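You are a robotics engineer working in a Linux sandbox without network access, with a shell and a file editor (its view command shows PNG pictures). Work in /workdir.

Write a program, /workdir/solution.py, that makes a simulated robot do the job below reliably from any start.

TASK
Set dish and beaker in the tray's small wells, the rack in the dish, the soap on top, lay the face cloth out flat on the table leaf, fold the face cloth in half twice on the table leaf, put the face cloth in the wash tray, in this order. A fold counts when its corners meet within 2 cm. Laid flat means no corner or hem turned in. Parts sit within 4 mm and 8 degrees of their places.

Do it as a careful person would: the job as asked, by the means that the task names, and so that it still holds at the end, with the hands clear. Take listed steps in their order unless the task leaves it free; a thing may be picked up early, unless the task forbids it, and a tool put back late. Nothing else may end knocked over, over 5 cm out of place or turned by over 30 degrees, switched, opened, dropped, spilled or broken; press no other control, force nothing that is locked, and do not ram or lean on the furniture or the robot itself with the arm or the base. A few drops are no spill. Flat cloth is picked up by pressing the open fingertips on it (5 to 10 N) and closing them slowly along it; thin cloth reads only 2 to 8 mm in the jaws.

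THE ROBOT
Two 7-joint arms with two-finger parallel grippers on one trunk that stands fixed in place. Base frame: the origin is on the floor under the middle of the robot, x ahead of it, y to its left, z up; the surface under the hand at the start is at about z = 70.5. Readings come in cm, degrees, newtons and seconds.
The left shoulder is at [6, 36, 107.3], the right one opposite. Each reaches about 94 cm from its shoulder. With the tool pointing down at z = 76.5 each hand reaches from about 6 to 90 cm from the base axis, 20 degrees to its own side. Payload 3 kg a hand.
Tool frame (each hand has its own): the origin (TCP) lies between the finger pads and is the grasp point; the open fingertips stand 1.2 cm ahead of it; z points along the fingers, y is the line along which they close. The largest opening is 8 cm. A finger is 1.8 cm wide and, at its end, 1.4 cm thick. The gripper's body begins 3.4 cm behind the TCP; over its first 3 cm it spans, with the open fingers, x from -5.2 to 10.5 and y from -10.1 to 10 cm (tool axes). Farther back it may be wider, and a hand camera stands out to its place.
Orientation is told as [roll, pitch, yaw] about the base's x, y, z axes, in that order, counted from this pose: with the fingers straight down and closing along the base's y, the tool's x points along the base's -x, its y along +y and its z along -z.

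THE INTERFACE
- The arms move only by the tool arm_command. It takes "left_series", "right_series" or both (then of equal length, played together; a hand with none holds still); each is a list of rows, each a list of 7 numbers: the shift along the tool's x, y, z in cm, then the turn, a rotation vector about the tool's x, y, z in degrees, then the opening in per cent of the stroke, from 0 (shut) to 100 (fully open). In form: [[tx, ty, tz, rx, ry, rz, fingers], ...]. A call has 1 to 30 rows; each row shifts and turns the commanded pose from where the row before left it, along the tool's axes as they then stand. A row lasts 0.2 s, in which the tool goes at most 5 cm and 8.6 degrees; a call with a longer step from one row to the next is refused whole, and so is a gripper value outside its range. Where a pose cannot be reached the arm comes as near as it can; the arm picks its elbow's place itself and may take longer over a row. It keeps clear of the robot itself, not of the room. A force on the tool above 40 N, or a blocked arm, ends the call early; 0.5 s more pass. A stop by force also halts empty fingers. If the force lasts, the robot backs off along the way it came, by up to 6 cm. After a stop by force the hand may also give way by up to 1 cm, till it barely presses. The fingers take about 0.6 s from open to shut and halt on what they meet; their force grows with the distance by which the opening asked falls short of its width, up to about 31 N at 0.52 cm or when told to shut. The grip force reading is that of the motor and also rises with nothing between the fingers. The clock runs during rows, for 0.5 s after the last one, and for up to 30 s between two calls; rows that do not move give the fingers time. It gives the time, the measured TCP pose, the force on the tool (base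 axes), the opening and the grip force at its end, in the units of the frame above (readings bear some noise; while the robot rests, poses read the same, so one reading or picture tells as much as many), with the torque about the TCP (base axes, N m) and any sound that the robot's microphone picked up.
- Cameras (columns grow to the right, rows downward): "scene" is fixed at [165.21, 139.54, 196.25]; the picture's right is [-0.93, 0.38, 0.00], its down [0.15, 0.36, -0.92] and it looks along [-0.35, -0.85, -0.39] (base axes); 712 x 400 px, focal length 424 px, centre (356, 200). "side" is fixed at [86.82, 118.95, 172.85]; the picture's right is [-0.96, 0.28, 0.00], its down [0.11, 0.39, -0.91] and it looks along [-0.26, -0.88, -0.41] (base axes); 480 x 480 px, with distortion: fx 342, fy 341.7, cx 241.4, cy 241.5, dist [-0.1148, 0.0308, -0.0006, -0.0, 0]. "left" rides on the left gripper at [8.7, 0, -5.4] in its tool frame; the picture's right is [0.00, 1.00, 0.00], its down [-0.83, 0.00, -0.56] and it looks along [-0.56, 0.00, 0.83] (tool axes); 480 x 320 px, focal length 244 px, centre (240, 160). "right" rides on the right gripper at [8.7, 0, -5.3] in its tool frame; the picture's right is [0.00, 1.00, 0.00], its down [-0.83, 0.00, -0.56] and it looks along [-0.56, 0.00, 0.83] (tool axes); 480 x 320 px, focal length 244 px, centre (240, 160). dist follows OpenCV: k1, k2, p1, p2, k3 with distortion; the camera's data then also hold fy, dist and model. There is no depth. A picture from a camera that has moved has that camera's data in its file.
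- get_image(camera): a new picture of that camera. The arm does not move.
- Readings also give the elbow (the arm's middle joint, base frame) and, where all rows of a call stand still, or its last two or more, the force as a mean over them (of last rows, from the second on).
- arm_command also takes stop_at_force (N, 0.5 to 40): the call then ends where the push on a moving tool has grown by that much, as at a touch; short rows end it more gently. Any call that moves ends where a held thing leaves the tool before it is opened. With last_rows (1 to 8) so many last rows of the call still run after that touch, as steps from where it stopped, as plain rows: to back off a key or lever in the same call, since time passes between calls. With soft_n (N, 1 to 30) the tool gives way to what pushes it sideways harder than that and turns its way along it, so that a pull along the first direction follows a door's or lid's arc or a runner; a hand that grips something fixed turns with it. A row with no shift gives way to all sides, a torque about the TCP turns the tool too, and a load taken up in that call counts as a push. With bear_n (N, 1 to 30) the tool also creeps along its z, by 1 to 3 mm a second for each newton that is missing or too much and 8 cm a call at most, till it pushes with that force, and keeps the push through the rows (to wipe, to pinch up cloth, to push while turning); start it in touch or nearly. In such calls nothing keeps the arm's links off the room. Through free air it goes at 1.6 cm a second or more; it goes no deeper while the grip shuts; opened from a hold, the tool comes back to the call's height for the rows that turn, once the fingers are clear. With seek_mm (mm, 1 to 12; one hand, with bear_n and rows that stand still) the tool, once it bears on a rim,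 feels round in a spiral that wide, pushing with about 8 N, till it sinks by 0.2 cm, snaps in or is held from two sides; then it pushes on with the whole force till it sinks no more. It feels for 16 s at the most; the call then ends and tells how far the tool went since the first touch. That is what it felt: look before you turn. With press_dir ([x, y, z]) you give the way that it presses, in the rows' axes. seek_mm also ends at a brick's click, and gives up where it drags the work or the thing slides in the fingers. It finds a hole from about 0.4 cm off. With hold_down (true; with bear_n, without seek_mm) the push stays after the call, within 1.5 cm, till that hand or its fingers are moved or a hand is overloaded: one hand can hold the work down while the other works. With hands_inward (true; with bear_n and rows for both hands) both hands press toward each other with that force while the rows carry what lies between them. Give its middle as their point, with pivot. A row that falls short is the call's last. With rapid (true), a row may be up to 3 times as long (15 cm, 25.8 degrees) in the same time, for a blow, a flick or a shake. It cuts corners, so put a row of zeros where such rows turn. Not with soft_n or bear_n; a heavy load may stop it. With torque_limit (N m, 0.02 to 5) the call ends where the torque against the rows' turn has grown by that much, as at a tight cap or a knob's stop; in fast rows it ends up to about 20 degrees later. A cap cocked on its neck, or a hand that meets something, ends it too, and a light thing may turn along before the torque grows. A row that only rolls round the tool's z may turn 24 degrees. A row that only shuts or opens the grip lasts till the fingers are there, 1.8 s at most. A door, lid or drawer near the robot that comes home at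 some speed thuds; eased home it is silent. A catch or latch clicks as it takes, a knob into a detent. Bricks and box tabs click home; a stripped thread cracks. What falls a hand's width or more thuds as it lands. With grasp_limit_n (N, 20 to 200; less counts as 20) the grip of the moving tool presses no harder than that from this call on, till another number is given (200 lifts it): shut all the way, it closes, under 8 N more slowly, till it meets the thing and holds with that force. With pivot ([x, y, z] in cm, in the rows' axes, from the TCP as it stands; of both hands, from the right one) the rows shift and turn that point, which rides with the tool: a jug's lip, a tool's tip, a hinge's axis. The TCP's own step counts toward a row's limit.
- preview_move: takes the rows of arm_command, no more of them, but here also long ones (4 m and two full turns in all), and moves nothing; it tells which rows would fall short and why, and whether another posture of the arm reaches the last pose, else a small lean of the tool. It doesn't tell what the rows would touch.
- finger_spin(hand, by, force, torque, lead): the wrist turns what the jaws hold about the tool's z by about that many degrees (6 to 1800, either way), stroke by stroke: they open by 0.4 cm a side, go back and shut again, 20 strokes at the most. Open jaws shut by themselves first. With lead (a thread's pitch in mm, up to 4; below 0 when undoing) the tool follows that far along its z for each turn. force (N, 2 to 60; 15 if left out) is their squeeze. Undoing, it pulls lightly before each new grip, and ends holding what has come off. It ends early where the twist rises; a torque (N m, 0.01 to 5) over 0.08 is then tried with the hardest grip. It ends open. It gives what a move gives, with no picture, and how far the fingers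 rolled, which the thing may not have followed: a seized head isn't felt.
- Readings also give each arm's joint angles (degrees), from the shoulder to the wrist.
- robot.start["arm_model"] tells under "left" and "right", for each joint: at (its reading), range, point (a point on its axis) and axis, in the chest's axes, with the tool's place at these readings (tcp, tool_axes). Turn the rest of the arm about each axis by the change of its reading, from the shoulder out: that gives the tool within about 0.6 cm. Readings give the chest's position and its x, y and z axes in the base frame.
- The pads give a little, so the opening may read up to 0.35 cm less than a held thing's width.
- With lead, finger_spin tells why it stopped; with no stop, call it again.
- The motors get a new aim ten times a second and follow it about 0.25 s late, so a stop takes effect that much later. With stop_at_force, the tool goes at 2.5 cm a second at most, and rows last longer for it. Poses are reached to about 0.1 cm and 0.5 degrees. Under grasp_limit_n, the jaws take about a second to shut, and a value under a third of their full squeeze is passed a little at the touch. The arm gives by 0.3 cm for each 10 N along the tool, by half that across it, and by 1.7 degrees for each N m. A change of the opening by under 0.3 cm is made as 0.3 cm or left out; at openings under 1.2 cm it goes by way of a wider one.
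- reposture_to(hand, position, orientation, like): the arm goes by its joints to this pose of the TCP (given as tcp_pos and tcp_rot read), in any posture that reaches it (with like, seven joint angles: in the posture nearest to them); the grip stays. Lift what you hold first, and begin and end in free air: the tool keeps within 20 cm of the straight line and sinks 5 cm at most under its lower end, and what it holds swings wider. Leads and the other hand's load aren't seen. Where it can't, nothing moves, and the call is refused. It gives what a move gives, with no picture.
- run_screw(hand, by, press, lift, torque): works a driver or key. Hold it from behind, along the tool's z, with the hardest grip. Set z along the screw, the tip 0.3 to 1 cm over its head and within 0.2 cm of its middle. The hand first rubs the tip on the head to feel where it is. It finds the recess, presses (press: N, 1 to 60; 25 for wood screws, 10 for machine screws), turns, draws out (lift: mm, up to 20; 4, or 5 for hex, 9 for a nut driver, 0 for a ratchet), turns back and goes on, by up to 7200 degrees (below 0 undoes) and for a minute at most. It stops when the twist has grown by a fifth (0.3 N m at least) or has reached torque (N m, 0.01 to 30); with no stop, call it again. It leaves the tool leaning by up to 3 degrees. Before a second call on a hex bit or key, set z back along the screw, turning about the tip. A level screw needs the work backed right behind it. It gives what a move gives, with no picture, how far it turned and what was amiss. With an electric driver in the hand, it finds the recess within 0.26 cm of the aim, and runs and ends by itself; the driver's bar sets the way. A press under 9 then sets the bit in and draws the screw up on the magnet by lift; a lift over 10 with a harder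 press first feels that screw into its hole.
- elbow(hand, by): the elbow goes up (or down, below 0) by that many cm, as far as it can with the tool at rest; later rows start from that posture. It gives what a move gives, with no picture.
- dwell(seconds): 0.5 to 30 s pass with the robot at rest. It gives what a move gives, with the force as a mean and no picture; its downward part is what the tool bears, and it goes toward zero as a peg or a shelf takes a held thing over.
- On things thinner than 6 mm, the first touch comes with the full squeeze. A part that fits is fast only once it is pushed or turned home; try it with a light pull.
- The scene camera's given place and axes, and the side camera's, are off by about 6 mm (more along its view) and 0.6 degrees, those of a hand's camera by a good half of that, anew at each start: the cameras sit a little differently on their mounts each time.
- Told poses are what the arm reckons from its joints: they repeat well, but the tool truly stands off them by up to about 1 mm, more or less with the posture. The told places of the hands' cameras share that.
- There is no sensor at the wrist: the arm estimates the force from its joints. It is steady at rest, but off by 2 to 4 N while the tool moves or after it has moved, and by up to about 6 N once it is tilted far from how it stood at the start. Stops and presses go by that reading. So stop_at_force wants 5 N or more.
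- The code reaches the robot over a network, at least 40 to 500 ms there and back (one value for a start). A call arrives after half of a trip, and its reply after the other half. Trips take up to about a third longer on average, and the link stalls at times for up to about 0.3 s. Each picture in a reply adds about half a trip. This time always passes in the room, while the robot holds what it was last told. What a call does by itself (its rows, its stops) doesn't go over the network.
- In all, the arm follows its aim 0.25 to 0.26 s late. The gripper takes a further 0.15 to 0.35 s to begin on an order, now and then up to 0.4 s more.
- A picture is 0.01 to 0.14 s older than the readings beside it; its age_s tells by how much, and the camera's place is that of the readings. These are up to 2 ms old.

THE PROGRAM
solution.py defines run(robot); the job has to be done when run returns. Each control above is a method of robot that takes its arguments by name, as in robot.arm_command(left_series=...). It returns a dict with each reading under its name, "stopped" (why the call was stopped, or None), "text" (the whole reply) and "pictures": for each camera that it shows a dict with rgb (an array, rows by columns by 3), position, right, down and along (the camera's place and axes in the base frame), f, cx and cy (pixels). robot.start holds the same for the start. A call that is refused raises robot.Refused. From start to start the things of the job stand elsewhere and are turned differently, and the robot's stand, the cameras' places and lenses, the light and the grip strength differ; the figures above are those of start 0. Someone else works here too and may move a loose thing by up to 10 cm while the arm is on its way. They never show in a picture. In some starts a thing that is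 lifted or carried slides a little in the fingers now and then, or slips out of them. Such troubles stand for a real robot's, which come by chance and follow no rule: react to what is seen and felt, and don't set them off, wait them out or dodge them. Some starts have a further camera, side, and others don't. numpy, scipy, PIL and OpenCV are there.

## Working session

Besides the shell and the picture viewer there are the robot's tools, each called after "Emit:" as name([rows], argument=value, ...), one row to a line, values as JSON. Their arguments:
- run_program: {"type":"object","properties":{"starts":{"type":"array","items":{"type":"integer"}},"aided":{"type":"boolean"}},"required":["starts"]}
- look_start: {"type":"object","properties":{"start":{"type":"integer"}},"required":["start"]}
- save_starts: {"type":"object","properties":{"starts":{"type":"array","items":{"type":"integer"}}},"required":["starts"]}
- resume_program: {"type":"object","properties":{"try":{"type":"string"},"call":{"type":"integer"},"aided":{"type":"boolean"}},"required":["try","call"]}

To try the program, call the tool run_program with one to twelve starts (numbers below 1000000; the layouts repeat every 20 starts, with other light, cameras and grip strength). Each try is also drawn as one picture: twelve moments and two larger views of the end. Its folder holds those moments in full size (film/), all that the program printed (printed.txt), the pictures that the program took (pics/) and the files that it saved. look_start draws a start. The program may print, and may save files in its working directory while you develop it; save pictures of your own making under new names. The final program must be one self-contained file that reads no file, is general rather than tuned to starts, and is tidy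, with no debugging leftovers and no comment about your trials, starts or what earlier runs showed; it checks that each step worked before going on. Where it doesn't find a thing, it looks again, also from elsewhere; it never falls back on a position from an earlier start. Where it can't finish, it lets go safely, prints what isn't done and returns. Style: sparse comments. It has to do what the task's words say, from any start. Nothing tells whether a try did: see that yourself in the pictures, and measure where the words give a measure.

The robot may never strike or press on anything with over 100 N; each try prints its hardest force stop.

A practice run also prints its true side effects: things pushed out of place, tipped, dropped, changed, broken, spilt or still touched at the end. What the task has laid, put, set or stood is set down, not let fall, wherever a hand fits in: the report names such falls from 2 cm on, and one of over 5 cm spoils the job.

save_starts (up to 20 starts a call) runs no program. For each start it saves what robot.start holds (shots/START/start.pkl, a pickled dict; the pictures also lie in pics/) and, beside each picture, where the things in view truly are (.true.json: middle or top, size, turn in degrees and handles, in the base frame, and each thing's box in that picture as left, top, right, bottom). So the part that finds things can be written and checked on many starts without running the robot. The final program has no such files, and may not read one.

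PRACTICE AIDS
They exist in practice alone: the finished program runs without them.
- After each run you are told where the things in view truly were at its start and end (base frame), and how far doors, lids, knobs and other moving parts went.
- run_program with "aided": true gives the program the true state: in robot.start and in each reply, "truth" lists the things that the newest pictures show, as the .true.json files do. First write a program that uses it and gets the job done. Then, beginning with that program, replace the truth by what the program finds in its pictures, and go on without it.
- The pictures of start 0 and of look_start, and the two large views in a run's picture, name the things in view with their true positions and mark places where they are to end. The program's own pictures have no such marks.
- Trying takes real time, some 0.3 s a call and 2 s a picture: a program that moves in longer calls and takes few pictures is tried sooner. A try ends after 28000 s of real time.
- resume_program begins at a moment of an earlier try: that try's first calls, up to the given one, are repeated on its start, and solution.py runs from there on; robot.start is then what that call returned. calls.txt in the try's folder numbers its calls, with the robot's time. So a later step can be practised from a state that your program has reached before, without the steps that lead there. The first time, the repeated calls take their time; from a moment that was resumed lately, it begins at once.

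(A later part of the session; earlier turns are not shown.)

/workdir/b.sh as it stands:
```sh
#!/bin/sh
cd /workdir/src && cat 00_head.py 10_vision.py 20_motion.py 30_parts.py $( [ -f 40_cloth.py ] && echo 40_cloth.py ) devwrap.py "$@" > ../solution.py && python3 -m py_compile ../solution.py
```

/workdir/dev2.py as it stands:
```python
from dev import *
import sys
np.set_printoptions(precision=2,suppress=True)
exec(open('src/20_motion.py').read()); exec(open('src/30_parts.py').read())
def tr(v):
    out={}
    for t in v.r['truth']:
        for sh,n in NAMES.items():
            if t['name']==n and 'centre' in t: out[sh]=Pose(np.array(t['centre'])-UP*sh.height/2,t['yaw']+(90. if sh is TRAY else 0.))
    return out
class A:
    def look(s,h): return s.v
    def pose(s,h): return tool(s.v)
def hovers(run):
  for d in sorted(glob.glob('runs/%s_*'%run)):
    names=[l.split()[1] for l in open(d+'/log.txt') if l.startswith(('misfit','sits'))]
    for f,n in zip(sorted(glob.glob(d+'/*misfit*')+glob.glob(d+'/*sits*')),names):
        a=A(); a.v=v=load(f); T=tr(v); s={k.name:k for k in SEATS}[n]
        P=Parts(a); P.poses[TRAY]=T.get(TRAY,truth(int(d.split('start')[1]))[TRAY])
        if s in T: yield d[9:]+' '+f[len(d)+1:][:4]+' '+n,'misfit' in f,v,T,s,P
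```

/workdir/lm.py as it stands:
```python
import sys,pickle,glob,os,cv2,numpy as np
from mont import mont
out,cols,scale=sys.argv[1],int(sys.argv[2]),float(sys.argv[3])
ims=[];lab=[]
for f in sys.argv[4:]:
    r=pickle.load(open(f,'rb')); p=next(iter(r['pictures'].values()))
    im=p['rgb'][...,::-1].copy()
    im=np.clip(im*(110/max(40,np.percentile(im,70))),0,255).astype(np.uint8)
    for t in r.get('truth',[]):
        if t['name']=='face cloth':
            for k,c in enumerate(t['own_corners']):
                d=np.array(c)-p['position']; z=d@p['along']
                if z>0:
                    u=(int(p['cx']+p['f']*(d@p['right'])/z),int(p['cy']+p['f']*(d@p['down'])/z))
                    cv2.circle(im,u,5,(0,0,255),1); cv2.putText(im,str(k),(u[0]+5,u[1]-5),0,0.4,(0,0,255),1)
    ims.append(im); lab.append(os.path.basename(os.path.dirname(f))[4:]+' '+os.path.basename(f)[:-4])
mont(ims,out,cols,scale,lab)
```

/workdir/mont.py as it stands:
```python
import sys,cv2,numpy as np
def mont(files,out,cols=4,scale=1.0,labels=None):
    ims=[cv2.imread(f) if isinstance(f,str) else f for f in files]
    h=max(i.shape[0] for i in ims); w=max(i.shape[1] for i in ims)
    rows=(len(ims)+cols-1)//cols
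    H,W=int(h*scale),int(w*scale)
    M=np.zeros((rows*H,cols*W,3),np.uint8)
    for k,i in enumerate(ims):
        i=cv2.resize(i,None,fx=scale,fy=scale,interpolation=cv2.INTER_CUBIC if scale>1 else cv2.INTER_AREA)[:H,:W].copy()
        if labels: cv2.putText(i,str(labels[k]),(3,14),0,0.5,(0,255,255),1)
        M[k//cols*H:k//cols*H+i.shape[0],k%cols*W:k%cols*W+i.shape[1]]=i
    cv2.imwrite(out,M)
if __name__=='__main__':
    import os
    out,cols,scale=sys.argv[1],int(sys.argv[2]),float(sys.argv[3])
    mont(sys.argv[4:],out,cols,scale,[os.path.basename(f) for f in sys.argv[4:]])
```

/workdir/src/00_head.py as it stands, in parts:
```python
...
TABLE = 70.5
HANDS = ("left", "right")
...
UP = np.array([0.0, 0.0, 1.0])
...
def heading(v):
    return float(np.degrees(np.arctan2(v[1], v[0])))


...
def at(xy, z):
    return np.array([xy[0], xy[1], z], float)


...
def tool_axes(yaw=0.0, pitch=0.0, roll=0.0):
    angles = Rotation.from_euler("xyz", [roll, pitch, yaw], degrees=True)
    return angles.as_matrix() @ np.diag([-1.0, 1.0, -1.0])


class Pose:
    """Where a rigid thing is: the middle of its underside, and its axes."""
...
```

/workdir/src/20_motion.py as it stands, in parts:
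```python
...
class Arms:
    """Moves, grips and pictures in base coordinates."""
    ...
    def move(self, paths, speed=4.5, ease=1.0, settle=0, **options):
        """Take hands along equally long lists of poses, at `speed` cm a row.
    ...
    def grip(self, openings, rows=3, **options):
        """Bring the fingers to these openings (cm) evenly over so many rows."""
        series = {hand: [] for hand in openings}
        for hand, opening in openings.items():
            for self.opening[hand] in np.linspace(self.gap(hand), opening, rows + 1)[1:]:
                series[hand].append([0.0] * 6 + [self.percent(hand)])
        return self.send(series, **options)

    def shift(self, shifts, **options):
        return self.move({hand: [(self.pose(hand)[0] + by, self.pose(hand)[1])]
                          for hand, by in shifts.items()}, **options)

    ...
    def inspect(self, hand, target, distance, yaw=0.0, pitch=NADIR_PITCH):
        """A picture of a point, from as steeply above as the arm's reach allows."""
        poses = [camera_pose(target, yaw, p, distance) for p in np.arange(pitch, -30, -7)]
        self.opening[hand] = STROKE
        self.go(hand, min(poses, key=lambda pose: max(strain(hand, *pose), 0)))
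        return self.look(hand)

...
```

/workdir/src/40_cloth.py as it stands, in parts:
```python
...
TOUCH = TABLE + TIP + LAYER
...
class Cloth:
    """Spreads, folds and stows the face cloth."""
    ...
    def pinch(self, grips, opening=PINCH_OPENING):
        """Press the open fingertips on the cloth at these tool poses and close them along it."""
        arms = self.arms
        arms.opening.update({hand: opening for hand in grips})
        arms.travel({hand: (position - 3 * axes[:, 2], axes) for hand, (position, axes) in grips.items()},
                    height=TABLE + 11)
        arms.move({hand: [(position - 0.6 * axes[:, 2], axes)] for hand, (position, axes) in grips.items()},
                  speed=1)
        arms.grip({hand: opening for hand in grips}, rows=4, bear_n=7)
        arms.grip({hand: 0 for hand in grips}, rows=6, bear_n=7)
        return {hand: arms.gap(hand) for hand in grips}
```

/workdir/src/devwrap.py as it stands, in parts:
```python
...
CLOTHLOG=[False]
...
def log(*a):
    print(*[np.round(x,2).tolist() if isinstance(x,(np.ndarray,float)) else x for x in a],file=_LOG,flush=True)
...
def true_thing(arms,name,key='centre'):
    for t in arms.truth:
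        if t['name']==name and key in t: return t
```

View /workdir/v/a.png

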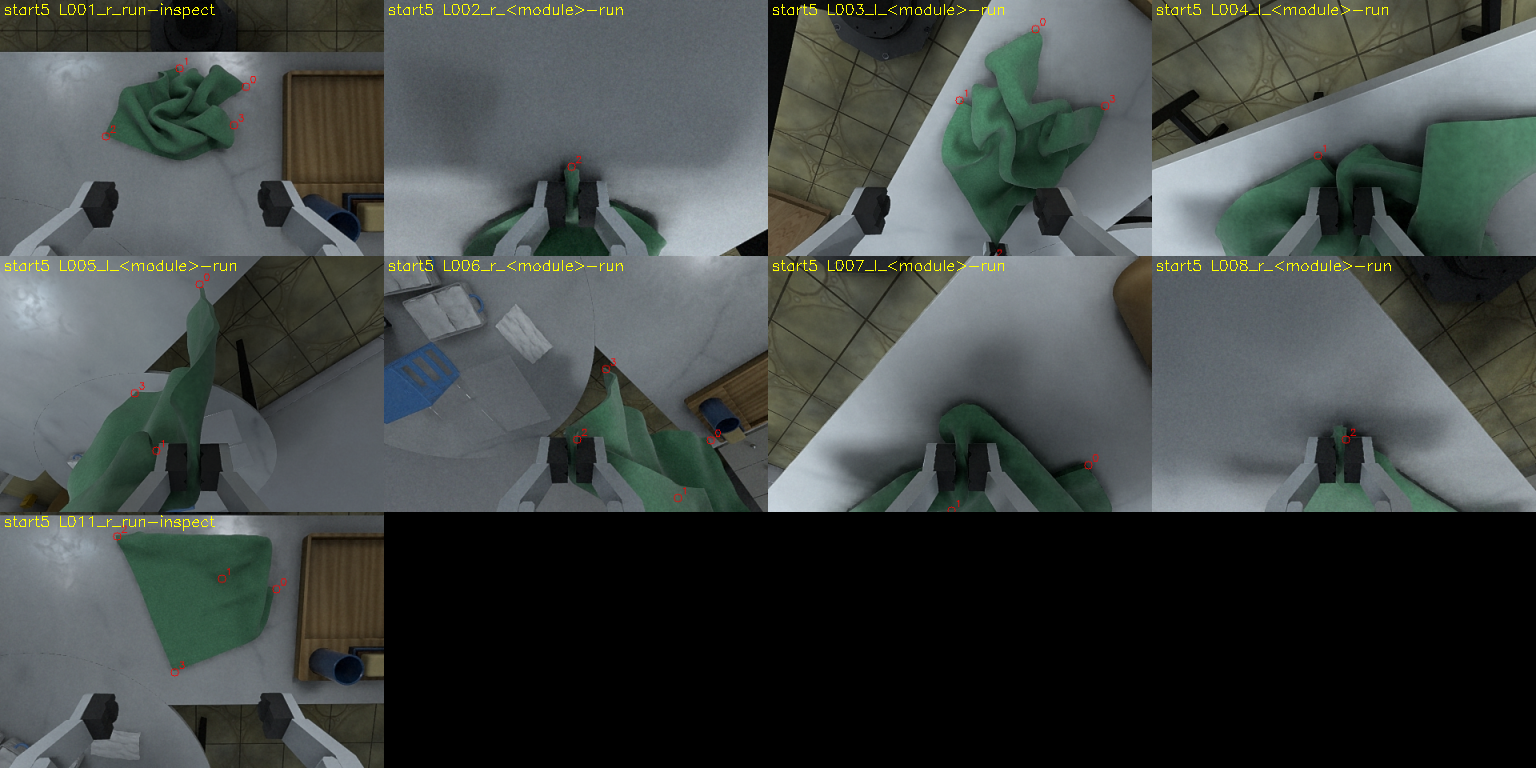

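```bash
cd /workdir
cat > src/ecommon.py <<'E'
CLOTHLOG[0]=True
def tool_out(d,pitch=0): return tool_axes(heading(d)+180,pitch)
def tc(arms): return np.array(true_thing(arms,'face cloth','own_corners')['own_corners'])
def arc(start,end,z_end,peak,n=10):
    out=[]
    for t in np.linspace(0,np.pi,n+1)[1:]:
        s=(1-np.cos(t))/2; s=0.5*s+0.5*t/np.pi
        out.append(at(start[:2]+s*(end[:2]-start[:2]),start[2]+s*(z_end-start[2])+peak*np.sin(t)))
    return out
E
cat > src/e7.py <<'E'
def run(robot):
    arms=Arms(robot); arms.truth=[]
    cl=Cloth(arms,Pose((59.5,21.5,TABLE),0.)); X,Y=cl.home
    arms.look('right'); C=tc(arms)   # 0 near left,1 near right,2 far right,3 far left
    G={'left':(at(C[3][:2]-(1.55,1.55),TOUCH),tool_out(np.array([1,1.]))),'right':(at(C[2][:2]-(1.7,-1.6),TOUCH),tool_out(np.array([0,-1.])))}
    log(cl.pinch(G)); arms.look('left'); arms.look('right')
    E={'left':C[0][:2]+(1.55+1,-1.55),'right':C[1][:2]+(1.7+1,1.6)}
    P={h:[(p,G[h][1]) for p in arc(arms.pose(h)[0],E[h],TOUCH+1.3,11)] for h in HANDS}
    arms.move(P,speed=2.2); arms.look('left'); arms.look('right')
    arms.grip({h:3 for h in HANDS},rows=1)
    arms.shift({h:UP*7 for h in HANDS},speed=2); arms.look('left'); arms.look('right')
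    arms.inspect('right',at(cl.home-(7,0),TABLE),32); C=tc(arms)
    # fold 2: the -y end over to +y
    xf=(C[1][0]+C[2][0])/2+14.5
    G={'right':(at((max(C[1][0],C[2][0])+1.8,max(C[1][1],C[2][1])+2.4),TOUCH+.3),tool_out(np.array([-1.,0]),-15)),'left':(at((xf-2,C[1][1]+2.4),TOUCH+.3),tool_out(np.array([1.,0]),-10))}
    log(cl.pinch(G,5.0)); arms.look('left'); arms.look('right')
    P={h:[(p,G[h][1]) for p in arc(arms.pose(h)[0],np.array([G[h][0][0],C[0][1]-3.4]),TOUCH+2,10.5)] for h in HANDS}
    arms.move({h:P[h][:3] for h in HANDS},speed=2.2);arms.look('left'); arms.look('right')
    arms.move({h:P[h][3:] for h in HANDS},speed=2.2); arms.look('left'); arms.look('right')
    arms.grip({h:4 for h in HANDS},rows=1)
    arms.shift({h:UP*7 for h in HANDS},speed=2); arms.look('left'); arms.look('right')
    arms.inspect('left',at(cl.home+(-7,7),TABLE),26)
    print('done',arms.state['clock'],time.time()-_T0)
E
sed -i 's/arms.grip({hand: 0 for hand in grips}, rows=6, bear_n=7)/arms.grip({hand: 0 for hand in grips}, rows=3, bear_n=7)/' src/40_cloth.py
python3 - <<'E'
from dev2 import *
print(tool_axes(180,-15)[:,2], tool_axes(180,-15)[:,0])
E
./b.sh ecommon.py e7.py; tail -2 runs/007_start9/calls.txt
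```

```text
[-0.26  0.   -0.97] [ 0.97 -0.   -0.26]
196 310.8 s arm_command
197 310.8 s get_image
```

Emit:
resume_program(try="007_start9", call=197, aided=true)

```text
start 9: the program ran to its end; ended at 359 s after 34 calls; force stops 0; side effects: none; picture: runs/009_start9/film.png
truly, at the start (base frame, cm): soap dish middle [74.5, 3.1, 71.7], turned -87.0 degrees; soap rack middle [71.1, -10.3, 71.3], turned -92.0 degrees; bar of soap middle [64.7, -27.7, 71.6], turned 164.0 degrees; beaker middle [65.5, -0.6, 74.5], turned -108.0 degrees; face cloth middle [52.0, -9.5, 72.3], its own corners [[46.8, 2.7, 70.8], [44.0, -9.1, 70.9], [53.6, -23.3, 70.8], [56.1, 2.4, 70.9]], 36% lying open; table leaf top [60.5, -24.5, 70.5], turned -90.0 degrees; wash tray top [55.5, 21.5, 71.1], turned -90.0 degrees; wash tray middle [59.5, 21.5, 71.5], turned -90.0 degrees
truly, at the end (base frame, cm): soap dish middle [69.7, 25.4, 72.3], turned -90.0 degrees; soap rack middle [69.8, 25.5, 73.1], turned 90.0 degrees; bar of soap middle [69.8, 25.6, 75.0], turned -89.0 degrees; beaker middle [69.8, 15.8, 75.1], turned -115.0 degrees; face cloth middle [53.5, -12.2, 71.1], its own corners [[47.6, 2.4, 70.8], [47.3, -27.0, 70.8], [45.2, -26.2, 71.7], [46.1, 2.7, 71.4]], 51% lying open; table leaf top [60.5, -24.5, 70.5], turned -90.0 degrees; wash tray top [55.4, 21.5, 71.1], turned -90.0 degrees; wash tray middle [59.4, 21.5, 71.5], turned -90.0 degrees; cotton wipe middle [89.0, -28.3, 70.7], its own corners [[84.9, -33.3, 70.6], [91.4, -34.0, 70.8], [93.0, -23.3, 70.6], [86.5, -22.6, 70.7]], 100% lying open
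done 359.0 330.1371250152588
```

```bash
cd /workdir; cut -c1-215 runs/009_start9/log.txt | sed 's/<module>-run//' | awk '!/^look/ || /right|inspect/'; python3 lm.py v/a.png 4 0.8 runs/009_start9/L00[1-9]* runs/009_start9/L01*
```

```text
look 0 right  [([[46.4, 2.6, 70.8], [46.5, -27.1, 71.0], [75.6, -26.6, 71.4], [76.1, 2.2, 70.8]], 0.99, 71.5)]
  t316 travel-move 21  ('l', [74.78, 0.82, 74.96], [-0.2, 0.3, -134.7], [0.8, 0.3, -0.4], 3.81) ('r', [73.78, -24.96, 74.98], [0.0, 0.0, 90.3], [1.0, -0.9, 1.7], 3.86) 
  t317 pinch-move 4  ('l', [74.57, 0.61, 72.69], [-0.1, -0.2, -135.1], [0.0, -0.1, -0.5], 3.81) ('r', [73.9, -25.01, 72.64], [0.1, 0.0, 89.8], [0.2, -2.0, 0.9], 3.86) 
  t319 pinch-grip 4 {'bear_n': 7} ('l', [74.68, 0.56, 72.04], [0.0, -0.1, -135.1], [-1.7, 0.3, 7.3], 3.82) ('r', [73.95, -24.92, 72.07], [0.2, -0.1, 89.9], [-0.2, -1.0, 7.6], 3.58) 
  t326 pinch-grip 3 {'bear_n': 7} ('l', [74.7, 0.52, 72.04], [0.2, -0.3, -135.2], [-1.2, 0.5, 6.7], 0.47) ('r', [73.98, -24.91, 72.18], [0.0, -0.3, 89.9], [0.1, -1.6, 7.0], 0.47) 
{'left': 0.47, 'right': 0.47}
look 2 right  [([[47.7, 2.7, 70.8], [47.7, -27.2, 71.0], [74.2, -26.6, 70.9], [76.6, 2.1, 71.1]], 0.92, 72.1)]
  t330 run-move 18  ('l', [48.75, 0.97, 72.89], [0.0, 0.1, -134.8], [0.4, -3.5, 2.2], 0.44) ('r', [49.11, -25.46, 73.09], [0.2, 0.0, 89.9], [-0.5, 0.4, 1.0], 0.45) 
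look 4 right  [([[47.3, 2.4, 70.8], [47.3, -27.0, 70.9], [49.2, -27.2, 71.8], [50.6, 2.6, 72.1]], 0.47, 73.0)]
  t331 run-grip 1  ('l', [48.8, 1.03, 72.83], [0.1, 0.1, -134.8], [-1.0, 0.4, 1.5], 3.03) ('r', [49.15, -25.54, 73.1], [0.2, 0.0, 89.9], [-0.2, -2.1, 0.9], 2.95) 
  t333 shift-move 5  ('l', [48.87, 1.05, 79.71], [0.1, 0.1, -134.7], [-0.5, 1.0, -0.5], 3.04) ('r', [49.14, -25.53, 80.0], [0.2, 0.0, 89.9], [0.9, -0.8, 0.1], 2.95) 
look 6 right  [([[47.6, 2.4, 70.8], [47.3, -27.0, 70.8], [45.2, -26.2, 71.7], [46.1, 2.7, 71.4]], 0.51, 72.0)]
  t338 travel-move 20  ('r', [61.41, -11.43, 93.26], [-0.2, 34.0, -0.1], [1.4, -1.2, -0.7], 8.0) ('l', [40.13, 51.98, 100.27], [0.2, 0.0, -0.3], [-0.9, -1.3, -0.2], 3.04) 
look 7 right run-inspect [([[47.6, 2.4, 70.8], [47.3, -27.0, 70.8], [45.2, -26.2, 71.7], [46.1, 2.7, 71.4]], 0.51, 72.0)]
  t345 travel-move 27  ('r', [51.01, -21.15, 83.92], [-0.1, -4.6, 0.1], [0.5, -1.2, 0.9], 5.01) ('l', [54.88, -6.51, 85.88], [-0.1, -7.9, -137.4], [-0.7, 0.6, 0.1], 5.04)  left hand out of reach, approached as far a
  t346 pinch-move 24  ('r', [50.81, -21.48, 82.73], [-0.1, -5.7, 0.0], [2.6, -0.8, 0.4], 5.01) ('l', [55.29, -8.2, 84.71], [-0.1, -8.0, -141.3], [-0.8, 0.1, -0.8], 5.04)  left hand out of reach, approached as far as
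  t348 pinch-grip 4 {'bear_n': 7} ('r', [50.9, -21.48, 81.93], [-0.1, -5.7, 0.0], [0.6, -2.3, 1.1], 5.01) ('l', [55.14, -8.34, 83.39], [-0.1, -8.0, -141.3], [-0.7, -0.4, 0.4], 5.04) 
  t350 pinch-grip 3 {'bear_n': 7} ('r', [50.97, -21.51, 81.49], [-0.1, -5.7, 0.0], [-0.5, -2.0, 1.2], 0.0) ('l', [55.11, -8.41, 82.98], [-0.1, -8.0, -141.3], [-0.1, 0.6, 0.4], 0.0) 
{'right': 0.0, 'left': 0.0}
look 9 right  [([[47.6, 2.4, 70.8], [47.3, -27.0, 70.8], [45.2, -26.2, 71.7], [46.1, 2.7, 71.4]], 0.51, 72.0)]
  t351 run-move 9  ('l', [55.09, -7.94, 84.23], [0.4, -8.9, -159.5], [0.2, -0.6, -0.6], 0.0) ('r', [50.91, -20.63, 83.29], [-0.1, -11.8, 0.0], [0.5, -1.3, 1.0], 0.0)  left hand out of reach, approached as far as the
look 11 right  [([[47.6, 2.4, 70.8], [47.3, -27.0, 70.8], [45.2, -26.2, 71.7], [46.1, 2.7, 71.4]], 0.51, 72.0)]
  t353 run-move 15  ('l', [55.42, -7.47, 85.44], [0.2, -9.4, -164.2], [-0.6, 0.8, -0.5], 0.0) ('r', [50.61, -18.22, 85.27], [0.0, -13.1, -0.1], [0.8, -2.1, 0.5], 0.0)  left hand out of reach, approached as far as th
look 13 right  [([[47.6, 2.4, 70.8], [47.3, -27.0, 70.8], [45.2, -26.2, 71.7], [46.1, 2.7, 71.4]], 0.51, 72.0)]
  t355 run-grip 1  ('l', [55.41, -7.47, 85.43], [0.2, -9.4, -164.2], [-0.9, 0.6, -0.4], 4.0) ('r', [50.62, -18.18, 85.25], [0.0, -13.2, 0.0], [0.0, -2.3, 1.2], 4.0) 
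  t356 shift-move 5  ('l', [55.34, -7.47, 92.42], [0.2, -9.4, -164.2], [0.6, 0.4, -1.4], 4.0) ('r', [50.58, -18.16, 92.19], [0.0, -13.2, 0.1], [-0.2, -2.0, 1.7], 4.0) 
look 15 right  [([[47.6, 2.4, 70.8], [47.3, -27.0, 70.8], [45.2, -26.2, 71.7], [46.1, 2.7, 71.4]], 0.51, 72.0)]
  t359 travel-move 24  ('l', [56.71, -6.04, 90.72], [0.7, 4.2, -101.4], [0.4, 0.5, -0.6], 8.0) ('r', [46.2, -32.12, 95.46], [0.4, -7.8, 0.0], [0.7, -2.4, -0.3], 4.0)  left hand out of reach, approached as far as the
look 16 left run-inspect [([[47.6, 2.4, 70.8], [47.3, -27.0, 70.8], [45.2, -26.2, 71.7], [46.1, 2.7, 71.4]], 0.51, 72.0)]
```

View /workdir/v/a.png

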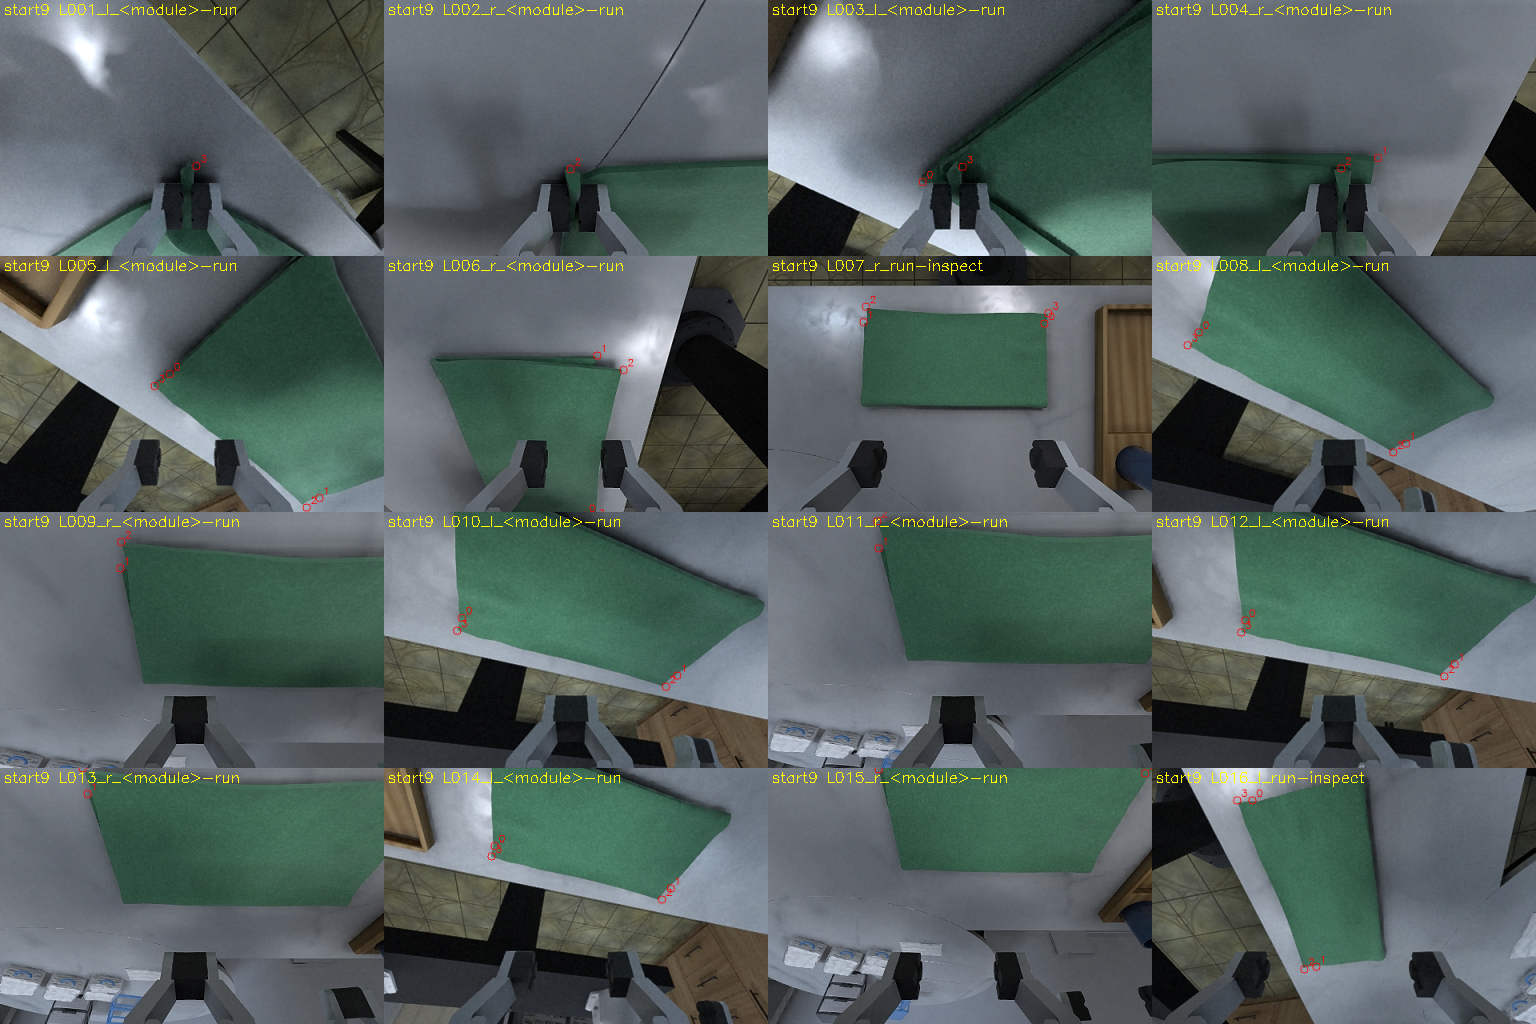

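```bash
cd /workdir && cat b.sh && ls src runs && cat src/00_head.py src/20_motion.py
```

```text
#!/bin/sh
cd /workdir/src && cat 00_head.py 10_vision.py 20_motion.py 30_parts.py $( [ -f 40_cloth.py ] && echo 40_cloth.py ) devwrap.py "$@" > ../solution.py && python3 -m py_compile ../solution.py
runs:
002_start0
003_start1
003_start14
003_start7
003_start9
004_start10
004_start17
005_start5
005_start7
006_start13
006_start15
006_start19
006_start4
006_start5
006_start9
007_start9
008_start5
009_start9

src:
00_head.py
10_vision.py
20_motion.py
30_parts.py
40_cloth.py
base0.py
devwrap.py
e1.py
e2.py
e3.py
e4.py
e5.py
e6.py
e7.py
ecommon.py
"""Set up the wash tray: seat the small parts, then spread, fold and stow the face cloth.

Lengths are in cm and angles in degrees, in the robot's base frame.
"""
from collections import namedtuple
from copy import copy
from itertools import product

import cv2
import numpy as np
from scipy import ndimage
from scipy.optimize import least_squares
from scipy.spatial.transform import Rotation

TABLE = 70.5
HANDS = ("left", "right")
SIDE = {"left": 1.0, "right": -1.0}
OTHER = {"left": "right", "right": "left"}
UP = np.array([0.0, 0.0, 1.0])

STROKE = 8.0
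TIP = 1.25
CAMERA_AT = np.array([8.7, 0.0, -5.35])
CAMERA_ALONG = np.array([-0.562, 0.0, 0.827])
CAMERA_DOWN = np.array([-0.827, 0.0, -0.562])
NADIR_PITCH = 34.0

Shape = namedtuple("Shape", "name colour length width height corner bevel glossy")
TRAY = Shape("tray", "tan", 29.0, 21.0, 2.0, 1.1, 0.1, False)
DISH = Shape("dish", "blue", 9.0, 5.8, 2.4, 0.5, 0.1, True)
BEAKER = Shape("beaker", "blue", 5.4, 5.4, 8.0, 2.7, 0.05, True)
RACK = Shape("rack", "brown", 7.8, 4.6, 1.6, 0.15, 0.08, False)
SOAP = Shape("soap", "yellow", 6.8, 4.2, 2.2, 0.5, 0.4, False)
OBLONG_WELL = Shape("oblong well", "hole", 9.2, 6.0, 1.4, 0.1, 0.0, True)
ROUND_WELL = Shape("round well", "hole", 5.6, 5.6, 1.4, 2.8, 0.0, True)

# Hue (angle of log B/G against log R/G), its tolerance, and the least saturation.
COLOURS = {
    "blue": (143, 32, 0.22),
    "green": (-147, 30, 0.2),
    "yellow": (-74, 11, 0.2),
    "tan": (-61, 13, 0.28),
    "brown": (-37, 17, 0.24),
}


class Failed(Exception):
    """A step that could not be completed."""


def unit(v):
    v = np.asarray(v, float)
    return v / max(np.linalg.norm(v), 1e-9)


def dist(a, b):
    return float(np.linalg.norm(np.asarray(a)[:2] - np.asarray(b)[:2]))


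def heading(v):
    return float(np.degrees(np.arctan2(v[1], v[0])))


def direction(angle):
    return np.array([np.cos(np.radians(angle)), np.sin(np.radians(angle))])


def across(v):
    return np.array([-v[1], v[0]])


def wrap(angle, period=360.0):
    return (angle + period / 2) % period - period / 2


def at(xy, z):
    return np.array([xy[0], xy[1], z], float)


def turn(axis, angle):
    return Rotation.from_rotvec(unit(axis) * np.radians(angle)).as_matrix()


def tool_axes(yaw=0.0, pitch=0.0, roll=0.0):
    angles = Rotation.from_euler("xyz", [roll, pitch, yaw], degrees=True)
    return angles.as_matrix() @ np.diag([-1.0, 1.0, -1.0])


class Pose:
    """Where a rigid thing is: the middle of its underside, and its axes."""

    def __init__(self, foot, axes):
        self.foot = np.array(foot, float)
        self.axes = turn(UP, axes) if np.isscalar(axes) else axes

    @property
    def yaw(self):
        return heading(self.axes[:, 0])

    @property
    def tilt(self):
        return float(np.degrees(np.arccos(np.clip(self.axes[2, 2], -1, 1))))

    def point(self, local):
        return self.foot + np.asarray(local, float) @ self.axes.T

    def nudged(self, delta):
        spin = Rotation.from_rotvec(np.radians(delta[3:])).as_matrix()
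        return Pose(self.point(delta[:3]), self.axes @ spin)


# ---------------------------------------------------------------- arms

def shoulder(hand):
    return np.array([6.0, 36.0 * SIDE[hand], 107.3])


def twist(hand, position, axes):
    """The tool's yaw, unwrapped to the side on which the wrist joint can get there."""
    middle = heading(position - shoulder(hand)) - 45 * SIDE[hand]
    return middle + wrap(heading(axes[:, 1]) - 90 - middle)


def strain(hand, position, axes):
    """Below 0 where the arm reaches the pose with room to spare; grows with the shortfall."""
    z = axes[:, 2]
    flange = position - 20.7 * z
    back = shoulder(hand) - flange
    stretch = np.linalg.norm(back - 8.8 * unit(back - (back @ z) * z))
    roll = twist(hand, position, axes) - heading(position - shoulder(hand)) + 45 * SIDE[hand]
    return max(stretch - 69.0, 24.0 - stretch, (abs(roll) - 148) / 3)


def blend(hand, start, end, share):
    """A pose part of the way between two, turning the way round that the wrist allows."""
    yaws = [twist(hand, *pose) for pose in (start, end)]
    first, last = (turn(UP, -yaw) @ pose[1] for yaw, pose in zip(yaws, (start, end)))
    swing = Rotation.from_matrix(last @ first.T).as_rotvec()
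    lean = Rotation.from_rotvec(share * swing).as_matrix()
    axes = turn(UP, yaws[0] + share * (yaws[1] - yaws[0])) @ lean @ first
    return start[0] + share * (end[0] - start[0]), axes


def angle_between(first, second):
    return float(np.degrees(Rotation.from_matrix(first.T @ second).magnitude()))


def camera_pose(target, yaw, pitch, distance):
    """The tool pose that shows a point a little above the picture's middle."""
    axes = tool_axes(yaw, pitch)
    camera = target - distance * (axes @ (CAMERA_ALONG - 0.12 * CAMERA_DOWN))
    return camera - axes @ CAMERA_AT, axes


def parked(hand):
    return np.array([40.0, 52.0 * SIDE[hand], 100.0]), tool_axes()


class Arms:
    """Moves, grips and pictures in base coordinates."""

    def __init__(self, robot):
        self.robot = robot
        self.state = dict(robot.start)
        self.opening = {hand: self.gap(hand) for hand in HANDS}
        self.cameras = {hand: Camera() for hand in HANDS}

    def pose(self, hand):
        roll, pitch, yaw = self.state[hand + "_tcp_rot"]
        return np.array(self.state[hand + "_tcp_pos"], float), tool_axes(yaw, pitch, roll)

    def gap(self, hand):
        return self.state[hand + "_finger_gap"]

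    def force(self, hand):
        return np.array(self.state[hand + "_force"], float)

    def look(self, hand):
        picture = self.robot.get_image(camera=hand)["pictures"][hand]
        return View(picture, self.cameras[hand], self.gap(hand))

    def send(self, rows, **options):
        """Play rows; False if something ended them early."""
        for first in range(0, len(next(iter(rows.values()))), 30):
            series = {hand + "_series": r[first:first + 30] for hand, r in rows.items()}
            try:
                self.state.update(self.robot.arm_command(**series, **options))
            except self.robot.Refused as refusal:
                raise Failed(f"a move was refused: {refusal}")
            if self.state["stopped"]:
                return False
        return True

    def percent(self, hand):
        return float(np.clip(100 * self.opening[hand] / STROKE, 0, 100))

    def move(self, paths, speed=4.5, ease=1.0, settle=0, **options):
        """Take hands along equally long lists of poses, at `speed` cm a row.

        Returns whether they all arrived.
        """
        paths = {hand: [self.pose(hand)] + list(path) for hand, path in paths.items()}
        legs = 1e-3
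        for hand, path in paths.items():
            legs = np.maximum(legs, [
                max(np.linalg.norm(b[0] - a[0]) / speed,
                    angle_between(a[1], blend(hand, a, b, 0.1)[1]) / 0.75)
                for a, b in zip(path, path[1:])])
        knots = np.r_[0, np.cumsum(legs)]
        count = int(np.ceil(knots[-1] + ease))
        pace = np.minimum(1, np.minimum(np.arange(1, count + 1), np.arange(count, 0, -1)) / (ease + 1))
        while knots[-1] > pace.sum():
            pace = np.insert(pace, len(pace) // 2, min(1, pace.max() + 1 / (ease + 1)))
        places = np.interp(np.cumsum(pace) / pace.sum() * knots[-1], knots, np.arange(len(knots)))
        rows = {}
        for hand, path in paths.items():
            rows[hand], (position, axes) = [], path[0]
            for place in np.r_[places, [places[-1]] * settle]:
                leg = min(int(place), len(path) - 2)
                goal, goal_axes = blend(hand, path[leg], path[leg + 1], place - leg)
                spin = Rotation.from_matrix(axes.T @ goal_axes).as_rotvec(degrees=True)
                rows[hand].append([*map(float, (goal - position) @ axes), *map(float, spin),
                                   self.percent(hand)])
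                position, axes = goal, goal_axes
        return self.send(rows, **options) and all(
            np.linalg.norm(self.pose(hand)[0] - path[-1][0]) < 1.2
            and angle_between(self.pose(hand)[1], path[-1][1]) < 4 for hand, path in paths.items())

    def grip(self, openings, rows=3, **options):
        """Bring the fingers to these openings (cm) evenly over so many rows."""
        series = {hand: [] for hand in openings}
        for hand, opening in openings.items():
            for self.opening[hand] in np.linspace(self.gap(hand), opening, rows + 1)[1:]:
                series[hand].append([0.0] * 6 + [self.percent(hand)])
        return self.send(series, **options)

    def shift(self, shifts, **options):
        return self.move({hand: [(self.pose(hand)[0] + by, self.pose(hand)[1])]
                          for hand, by in shifts.items()}, **options)

    def travel(self, goals, height=TABLE + 13, **options):
        """Go to poses with empty hands, keeping above `height` on the way."""
        paths = {}
        for hand, (goal, goal_axes) in goals.items():
            position, axes = self.pose(hand)
            paths[hand] = [(at(position, max(position[2], height)), axes),
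                           (at(goal, max(goal[2], height)), goal_axes), (goal, goal_axes)]
        return self.move(paths, **options)

    def go(self, hand, goal, **options):
        """Send one empty hand to a pose while the other one makes room."""
        goals = {hand: goal}
        if dist(self.pose(OTHER[hand])[0], parked(OTHER[hand])[0]) > 2:
            goals[OTHER[hand]] = parked(OTHER[hand])
        return self.travel(goals, **options)

    def inspect(self, hand, target, distance, yaw=0.0, pitch=NADIR_PITCH):
        """A picture of a point, from as steeply above as the arm's reach allows."""
        poses = [camera_pose(target, yaw, p, distance) for p in np.arange(pitch, -30, -7)]
        self.opening[hand] = STROKE
        self.go(hand, min(poses, key=lambda pose: max(strain(hand, *pose), 0)))
        return self.look(hand)

    def lower(self, hand, z, speed=0.3):
        """Go straight down to a height or to a touch; returns how far it fell short.

        The force reading is noisy, so a touch counts only if it is felt twice.
        """
        position, axes = self.pose(hand)
        short = np.inf
        for limit in (6, 7, 8, 9):
            self.move({hand: [(at(position, z), axes)]}, speed=speed, ease=0, stop_at_force=limit)
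            before, short = short, self.pose(hand)[0][2] - z
            if short < 0.2 or before - short < 0.25:
                break
        return short
```

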